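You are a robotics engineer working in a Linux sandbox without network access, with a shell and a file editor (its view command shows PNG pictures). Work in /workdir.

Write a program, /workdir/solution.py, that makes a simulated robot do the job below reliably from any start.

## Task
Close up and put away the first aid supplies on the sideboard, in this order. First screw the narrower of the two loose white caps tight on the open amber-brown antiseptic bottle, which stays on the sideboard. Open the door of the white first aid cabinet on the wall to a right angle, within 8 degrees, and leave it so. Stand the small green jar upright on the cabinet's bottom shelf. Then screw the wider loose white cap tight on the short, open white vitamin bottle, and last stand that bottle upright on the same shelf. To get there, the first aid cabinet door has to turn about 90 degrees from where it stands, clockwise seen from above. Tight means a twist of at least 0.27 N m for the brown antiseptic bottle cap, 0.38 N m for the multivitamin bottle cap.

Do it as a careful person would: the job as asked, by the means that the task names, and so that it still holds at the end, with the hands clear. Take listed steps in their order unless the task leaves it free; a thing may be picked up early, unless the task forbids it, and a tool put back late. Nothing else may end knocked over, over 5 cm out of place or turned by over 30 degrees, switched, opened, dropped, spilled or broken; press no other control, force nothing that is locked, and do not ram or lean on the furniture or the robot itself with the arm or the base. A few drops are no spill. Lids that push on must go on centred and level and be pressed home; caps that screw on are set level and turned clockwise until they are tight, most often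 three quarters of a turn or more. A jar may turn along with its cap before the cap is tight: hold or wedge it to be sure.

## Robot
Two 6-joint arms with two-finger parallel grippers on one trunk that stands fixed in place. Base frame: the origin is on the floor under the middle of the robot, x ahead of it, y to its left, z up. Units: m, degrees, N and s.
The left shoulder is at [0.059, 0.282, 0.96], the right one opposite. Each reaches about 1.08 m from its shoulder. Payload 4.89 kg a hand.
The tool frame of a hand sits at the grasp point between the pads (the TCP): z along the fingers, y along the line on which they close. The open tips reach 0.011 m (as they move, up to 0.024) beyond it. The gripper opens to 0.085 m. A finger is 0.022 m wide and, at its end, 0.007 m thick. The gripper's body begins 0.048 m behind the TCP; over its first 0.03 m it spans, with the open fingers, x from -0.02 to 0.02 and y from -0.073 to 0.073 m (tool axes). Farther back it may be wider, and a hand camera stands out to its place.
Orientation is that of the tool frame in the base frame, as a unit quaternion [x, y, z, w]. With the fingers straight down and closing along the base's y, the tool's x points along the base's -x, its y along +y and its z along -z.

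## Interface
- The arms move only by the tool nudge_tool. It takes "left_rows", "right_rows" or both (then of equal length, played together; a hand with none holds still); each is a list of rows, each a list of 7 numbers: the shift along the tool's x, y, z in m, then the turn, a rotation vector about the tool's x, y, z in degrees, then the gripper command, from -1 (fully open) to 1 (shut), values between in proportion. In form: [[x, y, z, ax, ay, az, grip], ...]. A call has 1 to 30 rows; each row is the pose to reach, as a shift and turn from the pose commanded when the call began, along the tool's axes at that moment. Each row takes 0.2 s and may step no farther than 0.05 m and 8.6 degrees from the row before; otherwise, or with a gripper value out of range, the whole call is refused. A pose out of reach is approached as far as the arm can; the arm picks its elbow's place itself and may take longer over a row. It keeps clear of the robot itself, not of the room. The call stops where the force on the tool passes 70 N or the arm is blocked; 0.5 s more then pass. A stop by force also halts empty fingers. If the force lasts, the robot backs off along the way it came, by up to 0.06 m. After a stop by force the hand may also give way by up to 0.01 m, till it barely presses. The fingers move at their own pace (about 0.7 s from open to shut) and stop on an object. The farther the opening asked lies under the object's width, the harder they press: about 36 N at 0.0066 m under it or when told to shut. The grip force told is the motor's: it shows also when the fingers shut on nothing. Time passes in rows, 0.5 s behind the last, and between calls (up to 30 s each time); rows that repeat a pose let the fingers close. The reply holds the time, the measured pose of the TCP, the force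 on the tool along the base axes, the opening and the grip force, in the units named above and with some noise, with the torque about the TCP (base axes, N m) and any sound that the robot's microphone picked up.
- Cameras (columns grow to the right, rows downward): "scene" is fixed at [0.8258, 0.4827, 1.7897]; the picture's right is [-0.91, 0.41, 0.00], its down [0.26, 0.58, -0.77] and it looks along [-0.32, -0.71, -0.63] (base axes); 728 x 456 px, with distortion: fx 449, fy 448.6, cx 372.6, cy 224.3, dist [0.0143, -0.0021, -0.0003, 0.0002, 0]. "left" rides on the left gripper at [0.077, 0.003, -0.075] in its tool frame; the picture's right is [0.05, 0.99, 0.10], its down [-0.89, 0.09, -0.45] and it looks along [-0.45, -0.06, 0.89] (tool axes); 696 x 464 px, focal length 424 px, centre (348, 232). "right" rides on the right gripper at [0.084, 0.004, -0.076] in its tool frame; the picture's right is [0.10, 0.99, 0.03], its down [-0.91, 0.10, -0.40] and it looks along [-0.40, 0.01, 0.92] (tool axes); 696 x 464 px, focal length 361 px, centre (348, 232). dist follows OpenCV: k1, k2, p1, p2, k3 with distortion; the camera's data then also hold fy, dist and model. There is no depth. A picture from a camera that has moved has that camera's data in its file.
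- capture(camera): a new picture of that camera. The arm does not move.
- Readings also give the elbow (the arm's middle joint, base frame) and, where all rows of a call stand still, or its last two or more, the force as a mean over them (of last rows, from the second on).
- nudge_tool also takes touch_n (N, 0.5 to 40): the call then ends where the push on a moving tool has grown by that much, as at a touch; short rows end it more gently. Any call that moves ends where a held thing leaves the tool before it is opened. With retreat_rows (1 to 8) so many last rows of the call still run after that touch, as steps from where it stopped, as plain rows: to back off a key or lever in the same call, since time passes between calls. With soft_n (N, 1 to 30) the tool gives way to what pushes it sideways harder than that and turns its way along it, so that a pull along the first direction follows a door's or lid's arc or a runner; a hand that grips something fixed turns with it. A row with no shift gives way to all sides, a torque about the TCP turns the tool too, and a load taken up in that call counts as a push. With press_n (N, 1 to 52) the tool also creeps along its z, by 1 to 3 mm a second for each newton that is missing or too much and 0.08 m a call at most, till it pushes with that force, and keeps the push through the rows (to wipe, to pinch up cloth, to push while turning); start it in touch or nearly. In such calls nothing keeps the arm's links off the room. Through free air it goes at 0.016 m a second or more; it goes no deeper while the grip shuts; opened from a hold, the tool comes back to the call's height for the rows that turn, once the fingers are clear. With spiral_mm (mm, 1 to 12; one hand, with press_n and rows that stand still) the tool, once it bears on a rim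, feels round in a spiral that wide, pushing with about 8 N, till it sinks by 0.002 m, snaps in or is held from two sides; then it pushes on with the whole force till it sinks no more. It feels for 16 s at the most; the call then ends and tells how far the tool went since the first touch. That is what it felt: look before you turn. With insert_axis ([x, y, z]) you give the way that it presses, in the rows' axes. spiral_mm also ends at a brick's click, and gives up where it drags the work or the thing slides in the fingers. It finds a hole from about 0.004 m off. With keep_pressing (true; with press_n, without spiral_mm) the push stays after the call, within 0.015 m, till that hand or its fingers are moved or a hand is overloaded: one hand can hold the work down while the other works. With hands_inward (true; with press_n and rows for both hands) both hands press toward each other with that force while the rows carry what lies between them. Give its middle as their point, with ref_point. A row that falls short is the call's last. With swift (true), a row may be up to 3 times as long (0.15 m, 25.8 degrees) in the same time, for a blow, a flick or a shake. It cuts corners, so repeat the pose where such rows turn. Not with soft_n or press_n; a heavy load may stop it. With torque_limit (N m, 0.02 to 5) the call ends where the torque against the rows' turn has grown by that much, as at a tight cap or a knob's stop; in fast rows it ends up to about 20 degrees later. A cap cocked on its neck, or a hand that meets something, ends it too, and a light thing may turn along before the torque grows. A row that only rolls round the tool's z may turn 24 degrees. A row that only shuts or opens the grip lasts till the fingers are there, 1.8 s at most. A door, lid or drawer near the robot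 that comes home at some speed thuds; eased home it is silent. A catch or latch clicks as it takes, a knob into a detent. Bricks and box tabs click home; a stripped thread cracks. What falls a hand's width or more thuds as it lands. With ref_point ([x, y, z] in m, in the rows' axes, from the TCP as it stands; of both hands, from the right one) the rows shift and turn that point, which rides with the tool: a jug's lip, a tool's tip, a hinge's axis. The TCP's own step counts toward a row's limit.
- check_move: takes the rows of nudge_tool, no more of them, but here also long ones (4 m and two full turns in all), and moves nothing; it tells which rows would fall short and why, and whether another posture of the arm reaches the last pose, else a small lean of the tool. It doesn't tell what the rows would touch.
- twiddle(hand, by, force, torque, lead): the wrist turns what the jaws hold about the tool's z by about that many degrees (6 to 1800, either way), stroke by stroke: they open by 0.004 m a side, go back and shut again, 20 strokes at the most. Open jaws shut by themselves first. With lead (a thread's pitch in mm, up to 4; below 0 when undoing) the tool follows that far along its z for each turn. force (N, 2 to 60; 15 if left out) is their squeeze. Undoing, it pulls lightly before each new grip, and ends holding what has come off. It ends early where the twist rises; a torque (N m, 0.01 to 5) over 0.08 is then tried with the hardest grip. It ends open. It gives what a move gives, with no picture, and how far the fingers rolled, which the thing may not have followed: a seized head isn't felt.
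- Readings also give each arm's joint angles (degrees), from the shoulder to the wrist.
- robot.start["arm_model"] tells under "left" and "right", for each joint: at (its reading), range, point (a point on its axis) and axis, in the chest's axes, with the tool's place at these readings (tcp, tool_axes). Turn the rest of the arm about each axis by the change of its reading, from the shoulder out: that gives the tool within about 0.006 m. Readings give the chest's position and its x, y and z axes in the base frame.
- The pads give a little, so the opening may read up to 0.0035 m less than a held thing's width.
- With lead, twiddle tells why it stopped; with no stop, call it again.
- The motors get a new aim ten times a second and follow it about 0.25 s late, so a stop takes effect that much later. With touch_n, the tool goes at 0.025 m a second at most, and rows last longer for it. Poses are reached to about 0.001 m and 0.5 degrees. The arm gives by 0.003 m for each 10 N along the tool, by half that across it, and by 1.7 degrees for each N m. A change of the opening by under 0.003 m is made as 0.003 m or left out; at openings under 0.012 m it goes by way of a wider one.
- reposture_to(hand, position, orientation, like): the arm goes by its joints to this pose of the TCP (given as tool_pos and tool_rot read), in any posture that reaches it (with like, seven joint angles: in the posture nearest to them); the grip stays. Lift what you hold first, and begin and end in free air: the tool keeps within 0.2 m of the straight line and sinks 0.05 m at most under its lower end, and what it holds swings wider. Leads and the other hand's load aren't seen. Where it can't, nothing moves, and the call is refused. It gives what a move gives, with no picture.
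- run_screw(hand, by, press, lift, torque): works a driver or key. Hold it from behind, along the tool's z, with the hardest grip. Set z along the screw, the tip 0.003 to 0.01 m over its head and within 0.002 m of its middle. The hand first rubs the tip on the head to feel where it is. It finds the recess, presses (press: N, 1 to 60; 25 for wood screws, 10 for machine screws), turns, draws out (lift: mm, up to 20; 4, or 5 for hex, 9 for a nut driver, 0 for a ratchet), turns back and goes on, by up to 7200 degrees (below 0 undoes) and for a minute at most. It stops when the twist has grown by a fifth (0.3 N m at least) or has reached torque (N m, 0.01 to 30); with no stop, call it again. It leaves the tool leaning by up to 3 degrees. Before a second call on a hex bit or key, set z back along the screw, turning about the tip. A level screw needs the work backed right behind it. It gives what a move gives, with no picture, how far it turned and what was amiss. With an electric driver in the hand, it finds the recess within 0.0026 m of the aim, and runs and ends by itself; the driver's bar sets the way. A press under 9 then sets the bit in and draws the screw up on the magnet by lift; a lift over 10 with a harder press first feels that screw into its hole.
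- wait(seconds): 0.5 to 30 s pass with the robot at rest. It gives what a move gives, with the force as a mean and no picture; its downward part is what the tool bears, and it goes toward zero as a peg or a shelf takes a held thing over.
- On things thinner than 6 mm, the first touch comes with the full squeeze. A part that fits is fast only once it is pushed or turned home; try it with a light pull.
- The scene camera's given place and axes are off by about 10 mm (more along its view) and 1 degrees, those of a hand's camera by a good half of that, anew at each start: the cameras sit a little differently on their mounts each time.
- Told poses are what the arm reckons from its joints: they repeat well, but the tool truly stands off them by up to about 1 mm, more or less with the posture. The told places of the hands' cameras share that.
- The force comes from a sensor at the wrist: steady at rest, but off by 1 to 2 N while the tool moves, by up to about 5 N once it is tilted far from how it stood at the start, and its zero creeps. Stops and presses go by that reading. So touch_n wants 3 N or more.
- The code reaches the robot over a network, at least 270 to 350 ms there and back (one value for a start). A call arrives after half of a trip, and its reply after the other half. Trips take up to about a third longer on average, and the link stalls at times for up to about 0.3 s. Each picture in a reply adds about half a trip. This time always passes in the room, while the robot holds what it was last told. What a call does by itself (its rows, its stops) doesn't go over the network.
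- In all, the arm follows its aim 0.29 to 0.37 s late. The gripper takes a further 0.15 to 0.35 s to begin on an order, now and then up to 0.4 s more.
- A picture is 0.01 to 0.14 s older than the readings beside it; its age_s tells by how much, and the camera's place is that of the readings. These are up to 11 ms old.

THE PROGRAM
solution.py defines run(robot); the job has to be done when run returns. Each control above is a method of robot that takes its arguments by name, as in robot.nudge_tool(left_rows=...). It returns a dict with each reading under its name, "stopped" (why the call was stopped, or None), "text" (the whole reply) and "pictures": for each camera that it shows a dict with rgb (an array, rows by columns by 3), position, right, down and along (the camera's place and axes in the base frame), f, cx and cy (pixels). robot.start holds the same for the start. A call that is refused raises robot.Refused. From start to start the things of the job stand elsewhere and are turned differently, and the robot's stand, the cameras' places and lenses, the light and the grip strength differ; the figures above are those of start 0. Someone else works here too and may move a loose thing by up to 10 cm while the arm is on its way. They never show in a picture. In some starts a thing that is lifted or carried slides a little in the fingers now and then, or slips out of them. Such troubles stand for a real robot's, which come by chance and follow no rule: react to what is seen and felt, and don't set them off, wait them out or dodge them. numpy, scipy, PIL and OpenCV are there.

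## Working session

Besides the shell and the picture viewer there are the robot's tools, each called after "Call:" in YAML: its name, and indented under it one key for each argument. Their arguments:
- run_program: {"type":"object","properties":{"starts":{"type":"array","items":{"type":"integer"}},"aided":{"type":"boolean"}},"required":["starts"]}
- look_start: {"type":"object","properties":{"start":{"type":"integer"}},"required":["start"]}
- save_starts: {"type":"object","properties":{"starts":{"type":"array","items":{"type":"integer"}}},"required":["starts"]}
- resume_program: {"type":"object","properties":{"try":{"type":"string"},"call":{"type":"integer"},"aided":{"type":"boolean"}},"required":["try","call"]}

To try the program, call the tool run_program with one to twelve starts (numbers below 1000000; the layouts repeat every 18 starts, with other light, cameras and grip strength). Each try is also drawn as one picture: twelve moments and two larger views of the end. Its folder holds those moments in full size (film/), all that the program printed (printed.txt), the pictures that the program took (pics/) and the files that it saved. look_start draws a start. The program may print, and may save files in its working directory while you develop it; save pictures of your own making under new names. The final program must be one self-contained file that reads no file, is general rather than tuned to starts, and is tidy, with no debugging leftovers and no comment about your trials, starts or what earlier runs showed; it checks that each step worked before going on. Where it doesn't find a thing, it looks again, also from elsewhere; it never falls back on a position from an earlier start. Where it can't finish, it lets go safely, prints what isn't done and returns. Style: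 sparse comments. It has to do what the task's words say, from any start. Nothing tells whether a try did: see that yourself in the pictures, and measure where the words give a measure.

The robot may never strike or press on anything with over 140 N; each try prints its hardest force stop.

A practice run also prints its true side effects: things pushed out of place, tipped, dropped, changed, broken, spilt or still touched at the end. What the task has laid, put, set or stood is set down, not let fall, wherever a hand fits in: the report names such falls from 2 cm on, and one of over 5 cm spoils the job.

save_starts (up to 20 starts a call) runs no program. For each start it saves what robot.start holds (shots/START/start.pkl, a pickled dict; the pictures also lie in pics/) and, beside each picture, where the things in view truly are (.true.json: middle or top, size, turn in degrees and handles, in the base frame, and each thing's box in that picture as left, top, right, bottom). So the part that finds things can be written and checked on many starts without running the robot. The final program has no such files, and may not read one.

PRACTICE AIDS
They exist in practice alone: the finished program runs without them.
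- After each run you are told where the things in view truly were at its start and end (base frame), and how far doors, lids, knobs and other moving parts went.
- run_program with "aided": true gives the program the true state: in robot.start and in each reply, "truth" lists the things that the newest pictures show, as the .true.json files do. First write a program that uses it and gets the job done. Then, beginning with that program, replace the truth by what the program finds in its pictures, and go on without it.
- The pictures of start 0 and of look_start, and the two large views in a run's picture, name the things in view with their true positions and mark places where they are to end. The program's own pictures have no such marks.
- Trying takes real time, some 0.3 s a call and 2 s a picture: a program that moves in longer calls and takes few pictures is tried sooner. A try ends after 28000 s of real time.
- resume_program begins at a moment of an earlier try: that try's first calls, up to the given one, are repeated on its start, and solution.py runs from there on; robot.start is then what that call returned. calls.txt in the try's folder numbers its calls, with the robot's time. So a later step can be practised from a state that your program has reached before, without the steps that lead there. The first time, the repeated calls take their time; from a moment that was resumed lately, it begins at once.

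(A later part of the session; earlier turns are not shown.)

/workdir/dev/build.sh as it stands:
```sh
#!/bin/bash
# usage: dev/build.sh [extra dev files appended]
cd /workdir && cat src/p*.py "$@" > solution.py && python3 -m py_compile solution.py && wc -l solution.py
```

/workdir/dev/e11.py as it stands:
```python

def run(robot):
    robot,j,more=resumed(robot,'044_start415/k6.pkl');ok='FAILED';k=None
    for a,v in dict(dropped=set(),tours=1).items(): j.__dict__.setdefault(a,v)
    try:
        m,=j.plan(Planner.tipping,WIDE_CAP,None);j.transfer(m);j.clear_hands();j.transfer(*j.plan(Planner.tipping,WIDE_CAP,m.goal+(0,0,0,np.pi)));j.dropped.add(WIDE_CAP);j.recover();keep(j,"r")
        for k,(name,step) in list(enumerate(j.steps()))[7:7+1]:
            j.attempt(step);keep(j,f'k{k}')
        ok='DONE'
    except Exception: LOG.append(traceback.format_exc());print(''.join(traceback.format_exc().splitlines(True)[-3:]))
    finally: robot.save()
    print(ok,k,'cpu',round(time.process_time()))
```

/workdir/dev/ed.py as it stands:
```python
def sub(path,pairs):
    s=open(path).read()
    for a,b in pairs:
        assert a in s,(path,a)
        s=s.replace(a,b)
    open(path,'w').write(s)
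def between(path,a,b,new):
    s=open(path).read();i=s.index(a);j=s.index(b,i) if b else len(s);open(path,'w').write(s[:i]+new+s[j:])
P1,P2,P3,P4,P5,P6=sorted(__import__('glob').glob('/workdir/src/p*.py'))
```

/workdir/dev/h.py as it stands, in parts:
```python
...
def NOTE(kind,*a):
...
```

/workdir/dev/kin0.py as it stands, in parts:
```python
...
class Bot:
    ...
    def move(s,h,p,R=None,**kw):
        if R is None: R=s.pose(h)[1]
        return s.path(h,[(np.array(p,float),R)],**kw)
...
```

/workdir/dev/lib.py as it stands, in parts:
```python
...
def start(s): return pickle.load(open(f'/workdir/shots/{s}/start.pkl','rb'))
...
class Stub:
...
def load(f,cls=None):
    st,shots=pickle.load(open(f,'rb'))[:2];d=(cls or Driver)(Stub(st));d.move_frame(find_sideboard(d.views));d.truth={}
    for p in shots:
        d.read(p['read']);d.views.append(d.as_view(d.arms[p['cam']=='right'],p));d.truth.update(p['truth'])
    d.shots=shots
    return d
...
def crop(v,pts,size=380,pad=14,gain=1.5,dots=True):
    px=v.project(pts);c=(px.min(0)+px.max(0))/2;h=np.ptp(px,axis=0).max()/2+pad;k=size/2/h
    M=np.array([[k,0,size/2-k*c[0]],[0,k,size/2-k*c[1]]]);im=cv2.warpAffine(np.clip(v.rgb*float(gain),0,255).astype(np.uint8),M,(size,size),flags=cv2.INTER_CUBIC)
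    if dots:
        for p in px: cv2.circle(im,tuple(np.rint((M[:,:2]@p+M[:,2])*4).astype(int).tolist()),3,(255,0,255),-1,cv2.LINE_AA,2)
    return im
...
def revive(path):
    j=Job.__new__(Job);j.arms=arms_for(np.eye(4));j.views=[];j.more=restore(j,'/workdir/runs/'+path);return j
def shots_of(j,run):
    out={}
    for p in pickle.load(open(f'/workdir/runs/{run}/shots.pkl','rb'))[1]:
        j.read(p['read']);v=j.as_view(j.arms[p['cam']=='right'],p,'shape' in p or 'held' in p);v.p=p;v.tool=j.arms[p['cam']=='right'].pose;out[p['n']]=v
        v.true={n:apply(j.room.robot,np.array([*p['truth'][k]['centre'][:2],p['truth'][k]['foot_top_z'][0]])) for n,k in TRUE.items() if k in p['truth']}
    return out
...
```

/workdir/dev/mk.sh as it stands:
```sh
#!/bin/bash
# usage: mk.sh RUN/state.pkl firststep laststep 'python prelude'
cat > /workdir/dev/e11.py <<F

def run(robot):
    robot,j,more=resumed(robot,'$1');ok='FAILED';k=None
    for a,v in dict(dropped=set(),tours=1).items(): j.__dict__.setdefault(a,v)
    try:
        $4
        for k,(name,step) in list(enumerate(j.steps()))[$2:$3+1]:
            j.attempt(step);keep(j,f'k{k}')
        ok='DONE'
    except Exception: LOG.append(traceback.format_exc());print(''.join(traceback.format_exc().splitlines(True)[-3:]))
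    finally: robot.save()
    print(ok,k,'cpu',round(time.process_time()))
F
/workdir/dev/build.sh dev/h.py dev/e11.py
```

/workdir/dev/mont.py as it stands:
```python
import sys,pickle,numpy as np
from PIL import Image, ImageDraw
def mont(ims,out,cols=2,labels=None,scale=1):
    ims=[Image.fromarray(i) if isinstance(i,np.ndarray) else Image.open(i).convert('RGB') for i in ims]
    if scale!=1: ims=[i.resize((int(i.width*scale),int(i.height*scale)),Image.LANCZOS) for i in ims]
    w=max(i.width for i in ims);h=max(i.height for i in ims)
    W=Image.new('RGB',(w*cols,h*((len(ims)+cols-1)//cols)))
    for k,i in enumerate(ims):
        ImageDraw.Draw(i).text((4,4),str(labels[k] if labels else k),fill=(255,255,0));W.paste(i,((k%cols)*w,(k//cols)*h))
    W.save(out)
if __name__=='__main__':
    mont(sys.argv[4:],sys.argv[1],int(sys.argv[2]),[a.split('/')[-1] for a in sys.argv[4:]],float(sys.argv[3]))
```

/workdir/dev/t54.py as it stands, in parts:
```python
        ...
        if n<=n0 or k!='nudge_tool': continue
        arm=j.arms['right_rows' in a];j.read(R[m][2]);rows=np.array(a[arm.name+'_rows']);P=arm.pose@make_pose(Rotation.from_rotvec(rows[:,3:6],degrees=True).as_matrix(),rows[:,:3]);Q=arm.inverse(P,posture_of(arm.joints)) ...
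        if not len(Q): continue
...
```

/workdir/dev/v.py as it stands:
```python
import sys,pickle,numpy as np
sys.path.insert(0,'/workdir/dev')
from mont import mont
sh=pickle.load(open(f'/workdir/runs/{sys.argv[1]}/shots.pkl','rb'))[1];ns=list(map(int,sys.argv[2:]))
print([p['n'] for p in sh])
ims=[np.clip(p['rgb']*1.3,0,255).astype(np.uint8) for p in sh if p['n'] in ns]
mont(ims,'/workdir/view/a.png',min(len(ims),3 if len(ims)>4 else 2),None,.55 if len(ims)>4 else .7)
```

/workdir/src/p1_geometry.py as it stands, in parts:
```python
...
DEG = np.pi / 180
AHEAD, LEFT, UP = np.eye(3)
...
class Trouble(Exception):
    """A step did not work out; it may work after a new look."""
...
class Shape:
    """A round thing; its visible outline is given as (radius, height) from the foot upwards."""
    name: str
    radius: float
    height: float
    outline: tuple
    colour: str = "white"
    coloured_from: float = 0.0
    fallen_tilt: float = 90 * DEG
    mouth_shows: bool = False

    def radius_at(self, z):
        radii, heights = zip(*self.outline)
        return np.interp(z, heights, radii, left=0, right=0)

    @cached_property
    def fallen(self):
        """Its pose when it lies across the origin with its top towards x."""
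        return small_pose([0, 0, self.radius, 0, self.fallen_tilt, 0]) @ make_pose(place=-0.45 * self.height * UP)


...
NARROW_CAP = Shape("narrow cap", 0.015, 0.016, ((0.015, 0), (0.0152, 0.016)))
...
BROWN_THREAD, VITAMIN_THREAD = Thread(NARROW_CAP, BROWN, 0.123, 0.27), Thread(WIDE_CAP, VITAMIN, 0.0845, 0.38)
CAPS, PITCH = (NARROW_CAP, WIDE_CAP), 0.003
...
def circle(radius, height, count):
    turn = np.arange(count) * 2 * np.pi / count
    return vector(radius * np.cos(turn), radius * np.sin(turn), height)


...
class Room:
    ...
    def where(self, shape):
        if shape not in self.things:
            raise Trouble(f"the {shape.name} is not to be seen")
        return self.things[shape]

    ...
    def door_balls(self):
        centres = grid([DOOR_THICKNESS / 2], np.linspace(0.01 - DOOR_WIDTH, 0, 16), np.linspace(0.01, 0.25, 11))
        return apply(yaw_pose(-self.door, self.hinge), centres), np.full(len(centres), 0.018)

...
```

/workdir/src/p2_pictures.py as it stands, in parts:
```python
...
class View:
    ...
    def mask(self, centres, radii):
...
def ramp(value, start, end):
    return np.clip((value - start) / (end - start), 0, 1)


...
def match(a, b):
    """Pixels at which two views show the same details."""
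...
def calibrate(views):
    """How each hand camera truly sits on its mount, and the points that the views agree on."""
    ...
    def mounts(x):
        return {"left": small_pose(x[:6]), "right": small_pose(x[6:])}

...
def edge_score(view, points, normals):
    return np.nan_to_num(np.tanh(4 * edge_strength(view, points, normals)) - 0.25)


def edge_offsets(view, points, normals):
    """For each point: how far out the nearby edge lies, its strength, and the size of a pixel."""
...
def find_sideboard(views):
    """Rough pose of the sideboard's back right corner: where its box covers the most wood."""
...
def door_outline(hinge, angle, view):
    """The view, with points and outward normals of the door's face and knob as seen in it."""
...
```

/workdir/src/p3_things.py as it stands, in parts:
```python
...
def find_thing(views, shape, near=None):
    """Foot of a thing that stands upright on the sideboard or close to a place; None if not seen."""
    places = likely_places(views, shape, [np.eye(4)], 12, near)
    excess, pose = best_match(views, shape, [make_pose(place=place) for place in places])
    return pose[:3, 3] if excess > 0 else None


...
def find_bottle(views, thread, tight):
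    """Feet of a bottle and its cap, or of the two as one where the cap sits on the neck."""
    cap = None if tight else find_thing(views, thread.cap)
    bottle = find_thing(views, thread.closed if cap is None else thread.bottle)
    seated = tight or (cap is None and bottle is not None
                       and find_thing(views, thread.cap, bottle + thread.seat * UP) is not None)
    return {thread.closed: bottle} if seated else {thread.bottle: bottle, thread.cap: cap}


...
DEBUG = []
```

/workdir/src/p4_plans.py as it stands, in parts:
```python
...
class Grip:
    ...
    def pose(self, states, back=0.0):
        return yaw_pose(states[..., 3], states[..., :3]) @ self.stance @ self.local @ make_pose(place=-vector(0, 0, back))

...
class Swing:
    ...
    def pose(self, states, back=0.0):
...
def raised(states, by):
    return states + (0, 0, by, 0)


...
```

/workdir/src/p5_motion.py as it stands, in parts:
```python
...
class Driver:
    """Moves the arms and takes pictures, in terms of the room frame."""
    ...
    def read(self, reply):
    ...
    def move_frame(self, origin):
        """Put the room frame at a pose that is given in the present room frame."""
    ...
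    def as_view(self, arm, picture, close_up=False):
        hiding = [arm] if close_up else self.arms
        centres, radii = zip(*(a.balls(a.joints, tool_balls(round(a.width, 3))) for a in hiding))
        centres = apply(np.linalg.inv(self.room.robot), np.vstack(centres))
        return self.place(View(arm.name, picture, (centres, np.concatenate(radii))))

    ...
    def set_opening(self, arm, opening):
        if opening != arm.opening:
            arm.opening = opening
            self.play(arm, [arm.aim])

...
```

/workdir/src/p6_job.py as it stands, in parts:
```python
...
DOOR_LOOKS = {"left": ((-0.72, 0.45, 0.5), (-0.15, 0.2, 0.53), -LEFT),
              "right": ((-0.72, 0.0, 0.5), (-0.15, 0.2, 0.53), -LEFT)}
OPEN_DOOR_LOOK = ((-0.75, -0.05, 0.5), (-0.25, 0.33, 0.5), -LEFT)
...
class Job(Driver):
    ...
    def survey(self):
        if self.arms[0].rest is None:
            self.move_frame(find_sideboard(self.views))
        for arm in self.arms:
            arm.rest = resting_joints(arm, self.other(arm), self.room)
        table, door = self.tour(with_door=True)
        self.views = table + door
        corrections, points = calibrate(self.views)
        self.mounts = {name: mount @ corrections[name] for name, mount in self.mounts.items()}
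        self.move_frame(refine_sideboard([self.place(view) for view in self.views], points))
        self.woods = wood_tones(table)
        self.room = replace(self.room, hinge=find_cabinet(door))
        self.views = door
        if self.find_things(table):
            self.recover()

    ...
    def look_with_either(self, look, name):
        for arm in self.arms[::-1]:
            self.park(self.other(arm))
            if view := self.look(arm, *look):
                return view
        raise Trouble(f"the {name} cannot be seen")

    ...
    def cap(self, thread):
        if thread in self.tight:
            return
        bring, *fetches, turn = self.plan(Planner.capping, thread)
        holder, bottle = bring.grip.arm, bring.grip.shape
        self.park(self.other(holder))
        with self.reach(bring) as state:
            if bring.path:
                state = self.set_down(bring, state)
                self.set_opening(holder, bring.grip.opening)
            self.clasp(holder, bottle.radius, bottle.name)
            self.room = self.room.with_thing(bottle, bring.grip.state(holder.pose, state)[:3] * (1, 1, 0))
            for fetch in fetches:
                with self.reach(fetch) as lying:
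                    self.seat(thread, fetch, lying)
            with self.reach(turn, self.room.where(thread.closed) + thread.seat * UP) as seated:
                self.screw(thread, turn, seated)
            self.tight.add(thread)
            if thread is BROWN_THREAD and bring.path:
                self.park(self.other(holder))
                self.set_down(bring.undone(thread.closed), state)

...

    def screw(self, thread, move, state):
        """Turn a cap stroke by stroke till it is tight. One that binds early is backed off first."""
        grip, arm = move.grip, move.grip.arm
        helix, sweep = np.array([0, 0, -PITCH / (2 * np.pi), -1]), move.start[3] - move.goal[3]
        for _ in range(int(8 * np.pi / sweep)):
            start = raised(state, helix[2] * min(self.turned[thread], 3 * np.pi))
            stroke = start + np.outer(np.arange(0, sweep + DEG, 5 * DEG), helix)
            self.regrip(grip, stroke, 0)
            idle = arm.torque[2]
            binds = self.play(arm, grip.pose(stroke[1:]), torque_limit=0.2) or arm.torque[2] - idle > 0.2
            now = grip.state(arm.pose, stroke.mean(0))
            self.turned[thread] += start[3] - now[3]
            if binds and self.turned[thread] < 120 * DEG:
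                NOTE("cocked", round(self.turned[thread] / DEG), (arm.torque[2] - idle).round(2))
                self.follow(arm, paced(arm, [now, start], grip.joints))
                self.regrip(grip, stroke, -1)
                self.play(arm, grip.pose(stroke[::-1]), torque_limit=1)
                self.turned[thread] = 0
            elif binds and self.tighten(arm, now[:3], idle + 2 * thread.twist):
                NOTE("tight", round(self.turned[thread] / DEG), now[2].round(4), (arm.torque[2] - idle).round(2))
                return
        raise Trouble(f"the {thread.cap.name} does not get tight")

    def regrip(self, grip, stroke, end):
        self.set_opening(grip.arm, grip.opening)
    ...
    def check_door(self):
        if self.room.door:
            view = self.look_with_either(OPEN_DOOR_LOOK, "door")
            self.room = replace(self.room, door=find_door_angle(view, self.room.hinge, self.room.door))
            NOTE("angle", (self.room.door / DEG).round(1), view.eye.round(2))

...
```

Call:
run_program:
  starts: [432,434,435,436,437,438,439,440,442,445]

```text
start 432: the program ran to its end; ended at 805 s after 221 calls; force stops 0; side effects: none; picture: runs/047_start432/film.png
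truly, at the start (base frame, m): brown antiseptic bottle middle [0.723, -0.474, 0.866], turned -115.0 degrees; first aid cabinet door middle [0.687, -0.573, 1.35], turned to 0.0 degrees (shut 0.0, open 105.0); green balm jar middle [0.66, -0.35, 0.825], turned 37.0 degrees; multivitamin bottle middle [0.433, -0.542, 0.848], turned -169.0 degrees
truly, at the end (base frame, m): brown antiseptic bottle middle [0.723, -0.475, 0.866], turned -115.0 degrees; first aid cabinet door middle [0.652, -0.315, 1.35], turned to 92.5 degrees (shut 0.0, open 105.0); green balm jar middle [0.725, -0.592, 1.157], turned -22.0 degrees; bottom first aid cabinet shelf top [0.745, -0.618, 1.132], turned -128.0 degrees; multivitamin bottle middle [0.667, -0.68, 1.18], turned -169.0 degrees
truly, parts that move: first aid cabinet door turns from 0 (shut) to 105 (open) degrees: 0 at the start, 0 to 92.5 on the way, 92.5 at the end; kitchen scale tare button slides from 0 (shut) to 2 (open) mm: -0 at the start, -0 to -0 on the way, -0 at the end; surface cleaner bottle trigger turns from 0 (shut) to 20 (open) degrees: -0 at the start, -0 to -0 on the way, -0 at the end; right sideboard door turns from 0 (shut) to 108 (open) degrees: 0 at the start, 0 to 0 on the way, 0 at the end
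DONE 9 cpu 124

start 434: the program ran to its end; ended at 1031 s after 280 calls; force stops 0; side effects: none; picture: runs/047_start434/film.png
truly, at the start (base frame, m): brown antiseptic bottle middle [0.819, 0.035, 0.862], turned -31.0 degrees; first aid cabinet door middle [0.881, -0.126, 1.345], turned to 0.0 degrees (shut 0.0, open 105.0); green balm jar middle [0.727, 0.06, 0.821], turned 96.0 degrees; multivitamin bottle middle [0.642, -0.261, 0.844], turned -15.0 degrees
truly, at the end (base frame, m): brown antiseptic bottle middle [0.819, 0.036, 0.862], turned -32.0 degrees; first aid cabinet door middle [0.713, 0.071, 1.345], turned to 92.1 degrees (shut 0.0, open 105.0); green balm jar middle [0.912, -0.215, 1.153], turned 97.0 degrees; bottom first aid cabinet shelf top [0.954, -0.133, 1.128], turned -96.0 degrees; multivitamin bottle middle [0.93, -0.132, 1.176], turned 13.0 degrees
truly, parts that move: first aid cabinet door turns from 0 (shut) to 105 (open) degrees: 0 at the start, 0 to 92.1 on the way, 92.1 at the end; kitchen scale tare button slides from 0 (shut) to 2 (open) mm: -0 at the start, -0 to -0 on the way, -0 at the end; surface cleaner bottle trigger turns from 0 (shut) to 20 (open) degrees: -0 at the start, -0 to -0 on the way, -0 at the end; right sideboard door turns from 0 (shut) to 108 (open) degrees: 0 at the start, 0 to 0 on the way, 0 at the end
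TROUBLE # 99 the narrow cap does not get tight
TROUBLE # 121 the narrow cap is not to be seen
TROUBLE # 139 the narrow cap is not to be seen
DONE 9 cpu 149

start 435: the program ran to its end; ended at 613 s after 164 calls; force stops 0; side effects: none; picture: runs/047_start435/film.png
truly, at the start (base frame, m): brown antiseptic bottle middle [0.84, 0.097, 0.871], turned -32.0 degrees; first aid cabinet door middle [0.851, 0.089, 1.355], turned to 0.0 degrees (shut 0.0, open 105.0); green balm jar middle [0.666, 0.225, 0.83], turned 99.0 degrees; multivitamin bottle middle [0.624, 0.066, 0.853], turned 93.0 degrees
truly, at the end (base frame, m): brown antiseptic bottle middle [0.84, 0.097, 0.871], turned -30.0 degrees; first aid cabinet door middle [0.643, 0.244, 1.355], turned to 92.2 degrees (shut 0.0, open 105.0); green balm jar middle [0.896, 0.101, 1.162], turned 120.0 degrees; bottom first aid cabinet shelf top [0.924, 0.099, 1.137], turned -83.0 degrees; multivitamin bottle middle [0.909, 0.012, 1.185], turned 111.0 degrees
truly, parts that move: first aid cabinet door turns from 0 (shut) to 105 (open) degrees: 0 at the start, 0 to 92.2 on the way, 92.2 at the end; kitchen scale tare button slides from 0 (shut) to 2 (open) mm: -0 at the start, -0 to -0 on the way, -0 at the end; surface cleaner bottle trigger turns from 0 (shut) to 20 (open) degrees: -0 at the start, -0 to -0 on the way, -0 at the end; top sideboard drawer slides from 0 (shut) to 308 (open) mm: 0 at the start, 0 to 0 on the way, 0 at the end; right sideboard door turns from 0 (shut) to 108 (open) degrees: 0 at the start, 0 to 0 on the way, 0 at the end
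DONE 9 cpu 95

start 436: the program ran to its end; ended at 781 s after 227 calls; force stops 0; side effects: none; picture: runs/047_start436/film.png
truly, at the start (base frame, m): brown antiseptic bottle middle [0.846, -0.088, 0.861], turned 143.0 degrees; first aid cabinet door middle [0.877, -0.15, 1.344], turned to 0.0 degrees (shut 0.0, open 105.0); green balm jar middle [0.765, -0.026, 0.82], turned 65.0 degrees; multivitamin bottle middle [0.631, -0.276, 0.843], turned 15.0 degrees
truly, at the end (base frame, m): brown antiseptic bottle middle [0.849, -0.086, 0.861], turned 140.0 degrees; first aid cabinet door middle [0.706, 0.041, 1.344], turned to 91.1 degrees (shut 0.0, open 105.0); green balm jar middle [0.918, -0.235, 1.152], turned 74.0 degrees; bottom first aid cabinet shelf top [0.95, -0.156, 1.127], turned -95.0 degrees; multivitamin bottle middle [0.922, -0.153, 1.175], turned 40.0 degrees
truly, parts that move: first aid cabinet door turns from 0 (shut) to 105 (open) degrees: 0 at the start, 0 to 91.1 on the way, 91.1 at the end; kitchen scale tare button slides from 0 (shut) to 2 (open) mm: -0 at the start, -0 to -0 on the way, -0 at the end; surface cleaner bottle trigger turns from 0 (shut) to 20 (open) degrees: -0 at the start, -0 to -0 on the way, -0 at the end; right sideboard door turns from 0 (shut) to 108 (open) degrees: 0 at the start, 0 to 0 on the way, 0 at the end
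TROUBLE # 95 the door's outline is unclear
TROUBLE # 98 the door's outline is unclear
DONE 9 cpu 101

start 437: the program ran to its end; ended at 621 s after 168 calls; force stops 0; side effects: none; picture: runs/047_start437/film.png
truly, at the start (base frame, m): brown antiseptic bottle middle [0.88, -0.17, 0.859], turned 68.0 degrees; first aid cabinet door middle [0.804, -0.007, 1.343], turned to 0.0 degrees (shut 0.0, open 105.0); green balm jar middle [0.681, 0.118, 0.818], turned 105.0 degrees; multivitamin bottle middle [0.567, -0.084, 0.841], turned 14.0 degrees
truly, at the end (base frame, m): brown antiseptic bottle middle [0.882, -0.169, 0.859], turned 67.0 degrees; first aid cabinet door middle [0.612, 0.167, 1.343], turned to 92.0 degrees (shut 0.0, open 105.0); green balm jar middle [0.852, -0.094, 1.15], turned 106.0 degrees; bottom first aid cabinet shelf top [0.877, -0.005, 1.126], turned -89.0 degrees; multivitamin bottle middle [0.854, -0.004, 1.173], turned 23.0 degrees
truly, parts that move: first aid cabinet door turns from 0 (shut) to 105 (open) degrees: 0 at the start, 0 to 92 on the way, 92 at the end; kitchen scale tare button slides from 0 (shut) to 2 (open) mm: -0 at the start, -0 to -0 on the way, -0 at the end; surface cleaner bottle trigger turns from 0 (shut) to 20 (open) degrees: -0 at the start, -0 to -0 on the way, -0 at the end; right sideboard door turns from 0 (shut) to 108 (open) degrees: 0 at the start, 0 to 0 on the way, 0 at the end
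DONE 9 cpu 97

start 438: the program ran to its end; ended at 898 s after 234 calls; force stops 0; side effects: none; picture: runs/047_start438/film.png
truly, at the start (base frame, m): brown antiseptic bottle middle [0.718, 0.515, 0.873], turned -124.0 degrees; first aid cabinet door middle [0.661, 0.541, 1.357], turned to 0.0 degrees (shut 0.0, open 105.0); green balm jar middle [0.482, 0.54, 0.832], turned 129.0 degrees; multivitamin bottle middle [0.5, 0.364, 0.855], turned 74.0 degrees
truly, at the end (base frame, m): brown antiseptic bottle middle [0.719, 0.516, 0.873], turned -126.0 degrees; first aid cabinet door middle [0.405, 0.556, 1.357], turned to 91.0 degrees (shut 0.0, open 105.0); green balm jar middle [0.746, 0.508, 1.164], turned 34.0 degrees; bottom first aid cabinet shelf top [0.717, 0.588, 1.139], turned -50.0 degrees; multivitamin bottle middle [0.694, 0.58, 1.187], turned 90.0 degrees
truly, parts that move: first aid cabinet door turns from 0 (shut) to 105 (open) degrees: 0 at the start, 0 to 91 on the way, 91 at the end; kitchen scale tare button slides from 0 (shut) to 2 (open) mm: -0 at the start, -0 to -0 on the way, -0 at the end; surface cleaner bottle trigger turns from 0 (shut) to 20 (open) degrees: -0 at the start, -0 to -0 on the way, -0 at the end; top sideboard drawer slides from 0 (shut) to 308 (open) mm: 0 at the start, 0 to 0 on the way, 0 at the end; right sideboard door turns from 0 (shut) to 108 (open) degrees: 0 at the start, 0 to 0 on the way, 0 at the end
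DONE 9 cpu 128

start 439: the program ran to its end; ended at 841 s after 227 calls; force stops 0; side effects: none; picture: runs/047_start439/film.png
truly, at the start (base frame, m): brown antiseptic bottle middle [0.59, -0.678, 0.867], turned 39.0 degrees; first aid cabinet door middle [0.536, -0.703, 1.35], turned to 0.0 degrees (shut 0.0, open 105.0); green balm jar middle [0.546, -0.511, 0.826], turned 40.0 degrees; multivitamin bottle middle [0.241, -0.655, 0.849], turned 117.0 degrees
truly, at the end (base frame, m): brown antiseptic bottle middle [0.591, -0.68, 0.867], turned 36.0 degrees; first aid cabinet door middle [0.545, -0.446, 1.35], turned to 91.1 degrees (shut 0.0, open 105.0); multivitamin bottle middle [0.508, -0.793, 1.181], turned 5.0 degrees; cold relief box middle [0.523, -0.811, 1.462], turned -141.0 degrees; multivitamin bottle cap middle [0.508, -0.793, 1.223], turned 56.0 degrees; vitamin D bottle cap middle [0.585, -0.757, 1.372], turned -140.0 degrees; vitamin D bottle middle [0.585, -0.757, 1.33], turned -140.0 degrees; paracetamol box middle [0.647, -0.704, 1.462], turned -139.0 degrees; vitamin D bottle cap middle [0.666, -0.686, 1.372], turned -137.0 degrees; vitamin D bottle middle [0.666, -0.686, 1.33], turned -137.0 degrees; box of plasters middle [0.666, -0.686, 1.185], turned -137.0 degrees
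truly, parts that move: first aid cabinet door turns from 0 (shut) to 105 (open) degrees: 0 at the start, 0 to 91.1 on the way, 91.1 at the end; kitchen scale tare button slides from 0 (shut) to 2 (open) mm: -0 at the start, -0 to -0 on the way, -0 at the end; surface cleaner bottle trigger turns from 0 (shut) to 20 (open) degrees: -0 at the start, -0 to -0 on the way, -0 at the end; right sideboard door turns from 0 (shut) to 108 (open) degrees: 0 at the start, 0 to 0 on the way, 0 at the end
DONE 9 cpu 129

start 440: the program ran to its end; ended at 613 s after 170 calls; force stops 0; side effects: none; picture: runs/047_start440/film.png
truly, at the start (base frame, m): brown antiseptic bottle middle [0.893, 0.163, 0.871], turned -145.0 degrees; first aid cabinet door middle [0.894, 0.023, 1.355], turned to 0.0 degrees (shut 0.0, open 105.0); green balm jar middle [0.741, 0.135, 0.83], turned 85.0 degrees; multivitamin bottle middle [0.649, -0.147, 0.853], turned 165.0 degrees
truly, at the end (base frame, m): brown antiseptic bottle middle [0.894, 0.162, 0.871], turned -145.0 degrees; first aid cabinet door middle [0.701, 0.196, 1.355], turned to 91.9 degrees (shut 0.0, open 105.0); green balm jar middle [0.939, -0.062, 1.162], turned 95.0 degrees; bottom first aid cabinet shelf top [0.967, 0.026, 1.137], turned -88.0 degrees; multivitamin bottle middle [0.944, 0.028, 1.185], turned -164.0 degrees
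truly, parts that move: first aid cabinet door turns from 0 (shut) to 105 (open) degrees: 0 at the start, 0 to 91.9 on the way, 91.9 at the end; kitchen scale tare button slides from 0 (shut) to 2 (open) mm: -0 at the start, -0 to -0 on the way, -0 at the end; surface cleaner bottle trigger turns from 0 (shut) to 20 (open) degrees: -0 at the start, -0 to -0 on the way, -0 at the end; top sideboard drawer slides from 0 (shut) to 308 (open) mm: 0 at the start, 0 to 0 on the way, 0 at the end; right sideboard door turns from 0 (shut) to 108 (open) degrees: 0 at the start, 0 to 0 on the way, 0 at the end
DONE 9 cpu 91

start 442: the program ran to its end; ended at 958 s after 242 calls; force stops 0; side effects: none; picture: runs/047_start442/film.png
truly, at the start (base frame, m): brown antiseptic bottle middle [0.574, 0.656, 0.874], turned -99.0 degrees; first aid cabinet door middle [0.63, 0.618, 1.357], turned to 0.0 degrees (shut 0.0, open 105.0); green balm jar middle [0.402, 0.61, 0.833], turned 143.0 degrees; multivitamin bottle middle [0.503, 0.48, 0.856], turned 45.0 degrees
truly, at the end (base frame, m): brown antiseptic bottle middle [0.574, 0.657, 0.874], turned -99.0 degrees; first aid cabinet door middle [0.373, 0.609, 1.357], turned to 91.1 degrees (shut 0.0, open 105.0); green balm jar middle [0.729, 0.581, 1.165], turned 32.0 degrees; bottom first aid cabinet shelf top [0.681, 0.67, 1.14], turned -45.0 degrees; multivitamin bottle middle [0.666, 0.656, 1.188], turned 70.0 degrees
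truly, parts that move: first aid cabinet door turns from 0 (shut) to 105 (open) degrees: 0 at the start, 0 to 91.1 on the way, 91.1 at the end; kitchen scale tare button slides from 0 (shut) to 2 (open) mm: -0 at the start, -0 to -0 on the way, -0 at the end; surface cleaner bottle trigger turns from 0 (shut) to 20 (open) degrees: -0 at the start, -0 to -0 on the way, -0 at the end; right sideboard door turns from 0 (shut) to 108 (open) degrees: 0 at the start, 0 to 0 on the way, 0 at the end
DONE 9 cpu 144

start 445: the program ran to its end; ended at 623 s after 168 calls; force stops 0; side effects: none; picture: runs/047_start445/film.png
truly, at the start (base frame, m): brown antiseptic bottle middle [0.818, 0.018, 0.871], turned -98.0 degrees; first aid cabinet door middle [0.851, -0.1, 1.354], turned to 0.0 degrees (shut 0.0, open 105.0); green balm jar middle [0.723, 0.023, 0.83], turned 100.0 degrees; multivitamin bottle middle [0.636, -0.104, 0.853], turned -142.0 degrees
truly, at the end (base frame, m): brown antiseptic bottle middle [0.819, 0.019, 0.871], turned -98.0 degrees; first aid cabinet door middle [0.674, 0.089, 1.354], turned to 91.9 degrees (shut 0.0, open 105.0); green balm jar middle [0.892, -0.19, 1.162], turned 101.0 degrees; bottom first aid cabinet shelf top [0.924, -0.104, 1.137], turned -93.0 degrees; multivitamin bottle middle [0.901, -0.1, 1.185], turned -133.0 degrees
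truly, parts that move: first aid cabinet door turns from 0 (shut) to 105 (open) degrees: 0 at the start, 0 to 91.9 on the way, 91.9 at the end; kitchen scale tare button slides from 0 (shut) to 2 (open) mm: -0 at the start, -0 to -0 on the way, -0 at the end; surface cleaner bottle trigger turns from 0 (shut) to 20 (open) degrees: -0 at the start, -0 to -0 on the way, -0 at the end; right sideboard door turns from 0 (shut) to 108 (open) degrees: 0 at the start, 0 to 0 on the way, 0 at the end
DONE 9 cpu 89
```

```bash
cd /workdir && grep -v "^held\|^kept\|^fallen \[\]" runs/047_start434/log.txt | sed "s/err \[nan nan nan\] None//" | cut -c1-170 | head -24; echo; grep -v "^held\|^fallen \[\]" runs/047_start436/log.txt | grep -A12 "kept k3" | cut -c1-120;  python3 dev/v.py 047_start434 0; python3 dev/v.py 047_start436 0
```

```text
things [('gree', [-313, 414, 0]), ('anti', [-219, 400, 0]), ('narr', [-193, 203, 0]), ('vita', [-364, 87, 0]), ('wide', [-327, 202, 0])]
plan l(1, 1) p22- y20>0 [-0.23 0.34] d0.06 | r(1, 1) p80- y50>50 [-0.23 0.34] d0.14 | r(1, 1) p90- y60>-60 [-0.23 0.34] d0.00
sight #26 antiseptic bottle agr 0.75 wood 0.00 off [ 2.3 1.3 -0.5] 
lower [0.2 0.7 2.6]
sight #36 narrow cap agr 0.86 wood 0.07 off [-1.1 -4.7 0. ] 
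sight #41 antiseptic bottle agr 0.54 wood 0.62 off [ 0.5 -3.8 0. ] 
sight #41 narrow cap agr 0.71 wood 0.62 off [ 1.5 0.7 -1.7] 
touch [-0.4 -4.4 0. ]
sight #47 narrow cap agr 0.86 wood 0.04 off [ 1.2 -0.5 0. ] 
TROUBLE # 99 the narrow cap does not get tight
things [('gree', [-313, 415, 0]), ('anti', [-231, 340, 0]), ('vita', [-363, 87, 0]), ('wide', [-327, 203, 0])]
TROUBLE # 121 the narrow cap is not to be seen
things [('gree', [-313, 414, 0]), ('anti', [-231, 339, 0]), ('vita', [-364, 87, 0]), ('wide', [-327, 202, 0])]
TROUBLE # 139 the narrow cap is not to be seen
things [('gree', [-313, 415, 0]), ('anti', [-232, 340, 0]), ('vita', [-364, 87, 0]), ('wide', [-327, 203, 0])]
plan l(1, 1) p28- y20>20 [-0.23 0.34] d0.00 | r(1, 1) p90- y80>-40 [-0.23 0.34] d0.00
sight #161 antiseptic bottle agr 0.66 wood 0.01 off [ 1.6 0.9 -0.5] 
sight #166 narrow cap agr 0.86 wood 0.04 off [ 0.6 -7. 0. ] 
tight 1458 0.1183 0.79
plan l(1, 1) p35- y0>20 [-0.22 0.4 ] d0.06
sight #180 antiseptic bottle agr 0.69 wood 0.00 off [ 2.5 -0.4 -1.3] 
lower [-0. -0.1 0.8]
sight #188 antiseptic bottle agr 0.76 wood 0.00 off [ 2.5 1.1 -1. ] 
plan r(-1, 1) p21+ y0>6 [-0.09 0.18] d0.32

kept k3 call 84 t 266
swing right (1, 1) False [[0.0, 0.0], [19.0, 0.0]]
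TROUBLE # 95 the door's outline is unclear
kept t95 call 95 t 323
TROUBLE # 98 the door's outline is unclear
kept t98 call 98 t 336
angle 17.8 [-0.74 0.02 0.51]
things [('gree', [-263, 361, 0]), ('anti', [-174, 309, 0]), ('vita', [-373, 100, 0]), ('wide', [-301, 140, 0])]
angle 19.6 [-0.77 0.02 0.53]
swing left (1, 1) False [[20.0, 0.0], [91.0, 42.0]]
angle 91.6 [-0.75 0.03 0.51]
kept k4 call 134 t 467
shelf [-0.49 0.2 0.44] [(np.float64(-0.11), np.float64(-0.034))]
[3, 5, 7, 9, 11, 14, 16, 18, 20, 22, 26, 36, 41, 47, 106, 108, 110, 112, 115, 117, 119, 121, 124, 126, 128, 130, 133, 135, 137, 139, 142, 144, 146, 148, 151, 153, 155, 157, 161, 166, 180, 188, 200, 202, 208, 219, 226, 231, 236, 243, 267, 278, 280]
[3, 5, 7, 9, 11, 14, 16, 18, 20, 22, 26, 36, 41, 48, 95, 98, 101, 104, 106, 108, 110, 113, 115, 117, 119, 121, 134, 136, 142, 153, 161, 171, 176, 183, 214, 225, 227]Traceback (most recent call last):
  File "/workdir/dev/v.py", line 7, in <module>
    mont(ims,'/workdir/view/a.png',min(len(ims),3 if len(ims)>4 else 2),None,.55 if len(ims)>4 else .7)
    ~~~~^^^^^^^^^^^^^^^^^^^^^^^^^^^^^^^^^^^^^^^^^^^^^^^^^^^^^^^^^^^^^^^^^^^^^^^^^^^^^^^^^^^^^^^^^^^^^^^
  File "/workdir/dev/mont.py", line 6, in mont
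    w=max(i.width for i in ims);h=max(i.height for i in ims)
ValueError: max() iterable argument is empty
Traceback (most recent call last):
  File "/workdir/dev/v.py", line 7, in <module>
    mont(ims,'/workdir/view/a.png',min(len(ims),3 if len(ims)>4 else 2),None,.55 if len(ims)>4 else .7)
    ~~~~^^^^^^^^^^^^^^^^^^^^^^^^^^^^^^^^^^^^^^^^^^^^^^^^^^^^^^^^^^^^^^^^^^^^^^^^^^^^^^^^^^^^^^^^^^^^^^^
  File "/workdir/dev/mont.py", line 6, in mont
    w=max(i.width for i in ims);h=max(i.height for i in ims)
ValueError: max() iterable argument is empty
```

```bash
cd /workdir/dev; python3 - <<'EOF'
from lib import *
run='047_start434';j=revive(f'{run}/k0.pkl');R=pickle.load(open(f'/workdir/runs/{run}/rec.pkl','rb'))
for n in sorted(R):
    k,a,o=R[n]
    if (42<=n<=45 or 'torque_limit' in a) and n<180:
        j.read(o);arm=j.arms[1];print(n,(arm.pose[:3,3]*1e3).round(1),arm.width,arm.force.round(1),arm.torque[2].round(2),j.arms[0].force.round(1),(o['stopped'] or '')[:30])
S=shots_of(j,run);ims=[]
for n in (41,47,166,106,110,115,117,119):
    ims.append(crop(S[n],np.vstack([circle(.02,z,8) for z in (.1,.145)])+(-.231,.338,0),size=240,dots=False))
mont(ims,'/workdir/view/a.png',4,None,1)
for a in (105,123,141):
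    vs=[v.mask(*j.room.door_balls()) for n,v in S.items() if a<n<a+17];b=find_thing(vs,BROWN_THREAD.closed);DEBUG.clear();c=find_thing(vs,NARROW_CAP,b+BROWN_THREAD.seat*UP);print(b,c,[np.round(d[:3],2) for d in DEBUG])
EOF
```

```text
42 [-234.   332.4  167.7] 0.0304 [ 0.  -0.2 -0.3] 0.02 [ 1.9 -0.4 -2.5] 
43 [-234.2  332.6  150.4] 0.0304 [0.1 0.  0.3] 0.02 [ 1.6 -0.2 -3.1] stopped in row 15 (right hand)
44 [-234.2  332.6  150.3] 0.0441 [-0.  -0.2  0. ] 0.01 [ 1.5  0.1 -3.1] 
45 [-241.6  324.   219.1] 0.0441 [-0.5 -0.9 -0.5] 0.0 [ 1.6  0.3 -3.1] 
51 [-231.3  337.9  148.3] 0.03 [0.1 8.7 1.4] 0.02 [ 1.6 -8.2 -3.6] 
55 [-231.   338.3  146.8] 0.03 [-2.9 10.2  0.1] 0.03 [  5.  -10.1  -2.6] 
59 [-231.   339.1  146.9] 0.03 [-6.4 15.   4.7] 0.01 [ 10.  -13.7  -3.2] 
63 [-230.9  338.4  144.8] 0.03 [-9.1 18.9  3.6] 0.02 [ 11.9 -17.6  -2.7] 
67 [-230.1  337.9  145.2] 0.03 [-9.3 19.4  7.9] 0.02 [ 12.7 -18.3  -3.5] 
71 [-229.9  337.4  142.2] 0.03 [-6.6 19.8  4.1] 0.06 [ 10.2 -18.   -2.3] 
75 [-230.5  338.1  143.2] 0.03 [-4.2 18.8  3.1] 0.09 [  7.7 -15.3  -0.6] 
79 [-230.7  338.3  143.6] 0.03 [-4.  18.8  2.6] 0.11 [  7.3 -15.8  -0.2] 
83 [-230.4  338.   142.8] 0.0304 [-2.1 17.8  3.1] 0.11 [  5.  -13.9  -1.1] 
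87 [-230.9  338.6  143.1] 0.03 [-1.4 16.5  1.6] 0.1 [  4.  -13.3  -1.1] 
91 [-230.8  339.   143.3] 0.03 [-1.6 16.   0.8] 0.12 [  3.6 -13.7  -0.9] 
95 [-231.2  338.6  143.1] 0.0304 [-1.2 15.8  0.1] 0.12 [  2.9 -13.8  -1.4] 
170 [-230.7  334.   144.2] 0.0304 [0.7 0.6 0.6] 0.05 [ 1.6 -1.4 -0.4] stopped in row 6 (right hand):
[-0.2315  0.3396  0.    ] None [array([0.56, 0.95, 0.85])]
[-0.2314  0.3394  0.    ] None [array([0.5 , 0.97, 0.85])]
[-0.2317  0.3395  0.    ] [-0.2342  0.3411  0.123 ] [array([0.62, 0.96, 0.87])]
```

View /workdir/view/a.png

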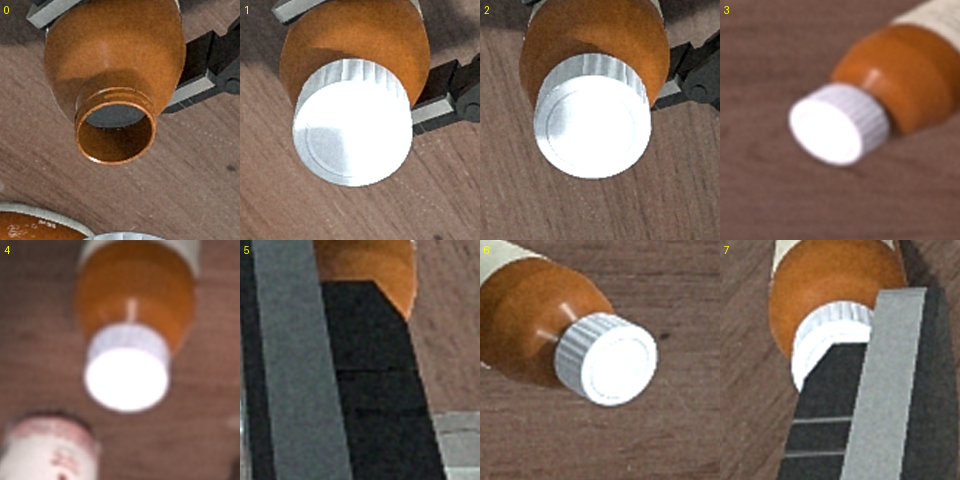

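```bash
cd /workdir/dev; python3 - <<'EOF'
from lib import *
Z={432:.825,434:.821,435:.830,436:.820,437:.818,438:.832,439:.826,440:.830,442:.833,445:.830}
for s,z in Z.items():
    run=f'047_start{s}';j=revive(f'{run}/k0.pkl');R=pickle.load(open(f'/workdir/runs/{run}/rec.pkl','rb'));F=[]
    for n in sorted(R):
        k,a,o=R[n]
        if 'torque_limit' in a and not o['stopped']:
            h='right' if 'right_rows' in a else 'left';F.append(round(np.hypot(*(np.array(o[h+'_force'])-R[n+1][2][h+'_force'])[:2])))
    print(s,'level',round((-j.room.robot[2,3]-z)*1e3,1),'mount',[(m[:3,3]*1e3).round().tolist() for m in j.mounts.values()],F[:8])
j=revive('047_start436/t95.pkl');S=shots_of(j,'047_start436');ims=[]
for n in (95,98,101):
    view=S[n];angles=np.arange(13,25,.2)*DEG;O=[(view,p[:120],q[:120]) for _,p,q in (door_outline(j.room.hinge,a,view) for a in angles)]
    b=np.argmax([edge_score(*o).sum() for o in O]);off,st,px=edge_offsets(*O[b]);ag=ramp(np.nan_to_num(st),.03,.1)*(np.abs(off)<2.5*px)
    print(n,angles[b]/DEG,ag.reshape(3,40).sum(1).round(),np.isfinite(st).reshape(3,40).sum(1));ims.append(crop(view,O[b][1],size=330,gain=1))
mont(ims,'/workdir/view/a.png',3,None,1)
EOF
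```

```text
432 level -26.0 mount [[-5.0, -2.0, -2.0], [-0.0, 4.0, -4.0]] [2, 3, 2, 3, 1]
434 level -25.9 mount [[3.0, 4.0, -3.0], [8.0, -7.0, 16.0]] [8, 11, 16, 21, 22, 21, 19, 19]
435 level -25.1 mount [[-5.0, -1.0, 11.0], [-1.0, -2.0, 4.0]] [3, 2, 0, 3, 2]
436 level -24.5 mount [[3.0, 2.0, -1.0], [-6.0, 0.0, 8.0]] [3, 2, 3, 4, 4]
437 level -25.0 mount [[-2.0, 2.0, -2.0], [-8.0, 1.0, -8.0]] [0, 0, 0, 4, 4]
438 level -25.2 mount [[1.0, -2.0, 6.0], [-4.0, 4.0, 6.0]] [3, 3, 5, 1, 1]
439 level -25.0 mount [[0.0, -6.0, 19.0], [-2.0, 3.0, 3.0]] [1, 1, 0, 3, 3]
440 level -25.0 mount [[-8.0, 4.0, -8.0], [-0.0, 1.0, 6.0]] [0, 2, 1, 3, 1]
442 level -27.4 mount [[-2.0, 2.0, 6.0], [-0.0, -5.0, 12.0]] [0, 1, 1, 1, 1]
445 level -25.1 mount [[4.0, 1.0, -4.0], [1.0, 2.0, -4.0]] [0, 2, 0, 3, 3]
95 18.79999999999998 [40.  3.  0.] [40 40  0]
98 18.79999999999998 [40.  5.  0.] [40 38  0]
101 17.599999999999984 [33.  4. 16.] [33 40 16]
```

View /workdir/view/a.png

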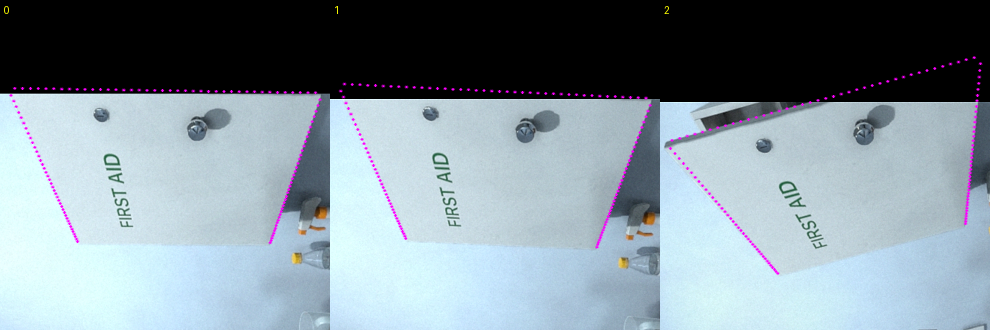

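```bash
cd /workdir/dev; cat > t55.py <<'EOF'
from lib import *
import re
for run in sys.argv[1:]:
    st,shots=pickle.load(open(f'/workdir/runs/{run}/shots.pkl','rb'))[:2];d=Driver(Stub(st));d.move_frame(find_sideboard(d.views));V=[]
    for p in shots[:10]:
        d.read(p['read']);V.append(d.as_view(d.arms[p['cam']=='right'],p))
    N={}
    for a,b in itertools.combinations(V,2): N.setdefault(a.camera[0]+b.camera[0],[]).append(len(match(a,b)[0]))
    print(run,{k:[x for x in v if x>8] for k,v in N.items()})
    for vs in (V,V+d.views):
        m,pts=calibrate(vs);print('  ',[((x[:3,3]*1e3).round(1).tolist(),Rotation.from_matrix(x[:3,:3]).as_rotvec(degrees=True).round(2).tolist()) for x in m.values()],len(pts))
EOF
python3 t55.py 047_start434 047_start442 047_start445; grep -h "cap agr" ../runs/04[347]*/log.txt | grep -E " 0\. ?\] err" | python3 -c "
import sys,re,numpy as np
print(np.sort([np.hypot(*map(float,re.search(r'off \[([^\]]*)',l)[1].split()[:2])) for l in sys.stdin]).round(1)[-12:])"
```

```text
047_start434 {'ll': [62, 49, 36, 26, 37, 84, 32, 89, 87, 58], 'lr': [12, 15, 15, 16, 17, 14, 76, 22, 10, 14, 34, 64, 20, 31, 54, 78, 57, 20, 11, 24, 64], 'rr': [39, 18, 26, 37, 53, 27, 28, 9, 104]}
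   [([3.1, 4.2, -3.0], [-0.05, -0.31, 0.31]), ([7.9, -6.3, 16.4], [-0.5, 0.33, 0.05])] 998
   [([2.9, 3.3, -3.0], [-0.16, -0.28, 0.3]), ([7.5, -4.2, 16.1], [-0.27, 0.37, 0.05])] 1326
047_start442 {'ll': [48, 32, 25, 23, 28, 68], 'lr': [9, 20, 49, 13, 13, 18, 34, 70, 27, 32, 52, 75, 93, 22, 37, 102, 96, 47, 33, 25], 'rr': [133, 30, 61, 37, 98, 77, 36, 49, 27, 114]}
   [([-2.1, 2.3, 5.6], [-0.16, -0.23, -0.04]), ([-0.2, -5.2, 12.1], [0.68, -0.11, 0.14])] 1175
   [([-1.5, 1.6, 5.9], [-0.23, -0.3, -0.07]), ([-0.2, -5.5, 12.1], [0.64, -0.11, 0.13])] 1579
047_start445 {'ll': [57, 29, 22, 12, 28, 55, 27, 88, 77, 28], 'lr': [9, 22, 37, 16, 21, 50, 76, 17, 21, 24, 69, 102, 99, 39, 23, 83, 78, 29, 25, 10, 20, 20, 20, 92], 'rr': [50, 20, 27, 35, 50, 73, 42, 33, 17, 155]}
   [([3.5, 0.9, -3.8], [0.01, 0.05, -0.05]), ([1.4, 1.4, -4.3], [-0.05, -0.01, 0.46])] 1181
   [([3.6, 1.2, -3.8], [0.05, 0.05, -0.04]), ([1.4, 1.4, -4.3], [-0.05, -0.0, 0.46])] 1536
[1.9 2.  2.2 2.2 2.3 2.5 2.9 4.  4.8 7.  7.6 8.6]
```

```bash
cd /workdir/dev && python3 - <<'EOF'
from ed import *
sub(P6,[("""        self.views = table + door
        corrections, points = calibrate(self.views)
""","""        corrections, points = calibrate(self.views[:2] + table + door)
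        self.views = table + door
"""),
("""            view = self.look_with_either(OPEN_DOOR_LOOK, "door")
""","""            view = self.look_with_either(OPEN_DOOR_LOOK if self.room.door > 45 * DEG else DOOR_LOOKS["right"], "door")
"""),
("self.room.where(thread.closed) + thread.seat * UP) as seated","self.room.where(thread.closed) + thread.level(self.turned[thread]) * UP) as seated"),
("""            start = raised(state, helix[2] * min(self.turned[thread], 3 * np.pi))
""","""            start = np.array([*axis, thread.level(self.turned[thread]), move.start[3]])
"""),
("def screw(self, thread, move, state):","def screw(self, thread, move, axis):"),
("self.screw(thread, turn, seated)","self.screw(thread, turn, seated[:2])"),
("""                return
        raise Trouble(f"the {thread.cap.name} does not get tight")
""","""                return
            # The sideways pull at the end of a stroke points towards the true axis.
            pull = arm.force
            self.set_opening(arm, grip.opening)
            axis = axis + np.clip(0.0003 * (pull - arm.force)[:2], -0.003, 0.003)
            NOTE("pull", (pull - arm.force).round(1), axis.round(4))
        raise Trouble(f"the {thread.cap.name} does not get tight")
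""")])
sub(P1,[("""    @cached_property
    def closed(self):
""","""    def level(self, turned):
        return self.seat - PITCH * min(turned / (2 * np.pi), 1.5)

    @cached_property
    def closed(self):
""")])
sub(P3,[("""    seated = tight or (cap is None and bottle is not None
                       and find_thing(views, thread.cap, bottle + thread.seat * UP) is not None)
""","""    necks = [bottle + thread.level(turned) * UP for turned in (0, 4, 8) if cap is None and bottle is not None]
    seated = tight or any(find_thing(views, thread.cap, neck) is not None for neck in necks)
""")])
EOF
python3 - <<'EOF'
from lib import *
run='047_start434';j=revive(f'{run}/k0.pkl');S=shots_of(j,run)
for a in (105,123,141):
    vs=[v.mask(*j.room.door_balls()) for n,v in S.items() if a<n<a+17];print([(s.name,s.height) for s in find_bottle(vs,BROWN_THREAD,False)])
EOF
./mk.sh 047_start434/k0.pkl 1 2 ''
```

```text
[('antiseptic bottle', 0.1357)]
[('antiseptic bottle', 0.1357)]
[('antiseptic bottle', 0.1357)]
2201 solution.py
```

Call:
resume_program:
  try: "047_start434"
  call: 22

```text
start 434: the program ran to its end; ended at 258 s after 54 calls; force stops 0; side effects: none; picture: runs/048_start434/film.png
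truly, at the start (base frame, m): brown antiseptic bottle middle [0.819, 0.035, 0.862], turned -31.0 degrees; first aid cabinet door middle [0.881, -0.126, 1.345], turned to 0.0 degrees (shut 0.0, open 105.0); green balm jar middle [0.727, 0.06, 0.821], turned 96.0 degrees; multivitamin bottle middle [0.642, -0.261, 0.844], turned -15.0 degrees
truly, at the end (base frame, m): brown antiseptic bottle middle [0.821, 0.035, 0.862], turned -31.0 degrees; first aid cabinet door middle [0.881, -0.126, 1.345], turned to 0.0 degrees (shut 0.0, open 105.0); green balm jar middle [0.727, 0.06, 0.821], turned 96.0 degrees; multivitamin bottle middle [0.642, -0.261, 0.844], turned -15.0 degrees; balm jar lid middle [0.727, 0.06, 0.843], turned 96.0 degrees; brown antiseptic bottle cap middle [0.821, 0.035, 0.923], turned -49.0 degrees; multivitamin bottle cap middle [0.69, -0.149, 0.805], turned 82.0 degrees; teaspoon middle [0.702, 0.23, 0.803], turned -75.0 degrees; surface cleaner bottle middle [0.97, 0.062, 0.908], turned -74.0 degrees; surface cleaner bottle trigger middle [0.961, 0.091, 0.976], turned to -0.0 degrees (shut 0.0, open 20.0); lid middle [0.963, -0.095, 0.925], turned -124.0 degrees; medicine bottle middle [0.963, -0.095, 0.864], turned -124.0 degrees; tumbler middle [0.849, 0.27, 0.842], turned -126.0 degrees; water bottle middle [0.979, 0.187, 0.902], turned -83.0 degrees; lid middle [0.979, 0.187, 1.006], turned -83.0 degrees; measuring jug middle [0.961, 0.357, 0.868], turned -91.0 degrees
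truly, parts that move: first aid cabinet door turns from 0 (shut) to 105 (open) degrees: 0 at the start, 0 to 0 on the way, 0 at the end; kitchen scale tare button slides from 0 (shut) to 2 (open) mm: -0 at the start, -0 to -0 on the way, -0 at the end; surface cleaner bottle trigger turns from 0 (shut) to 20 (open) degrees: -0 at the start, -0 to -0 on the way, -0 at the end
DONE 2 cpu 19
```

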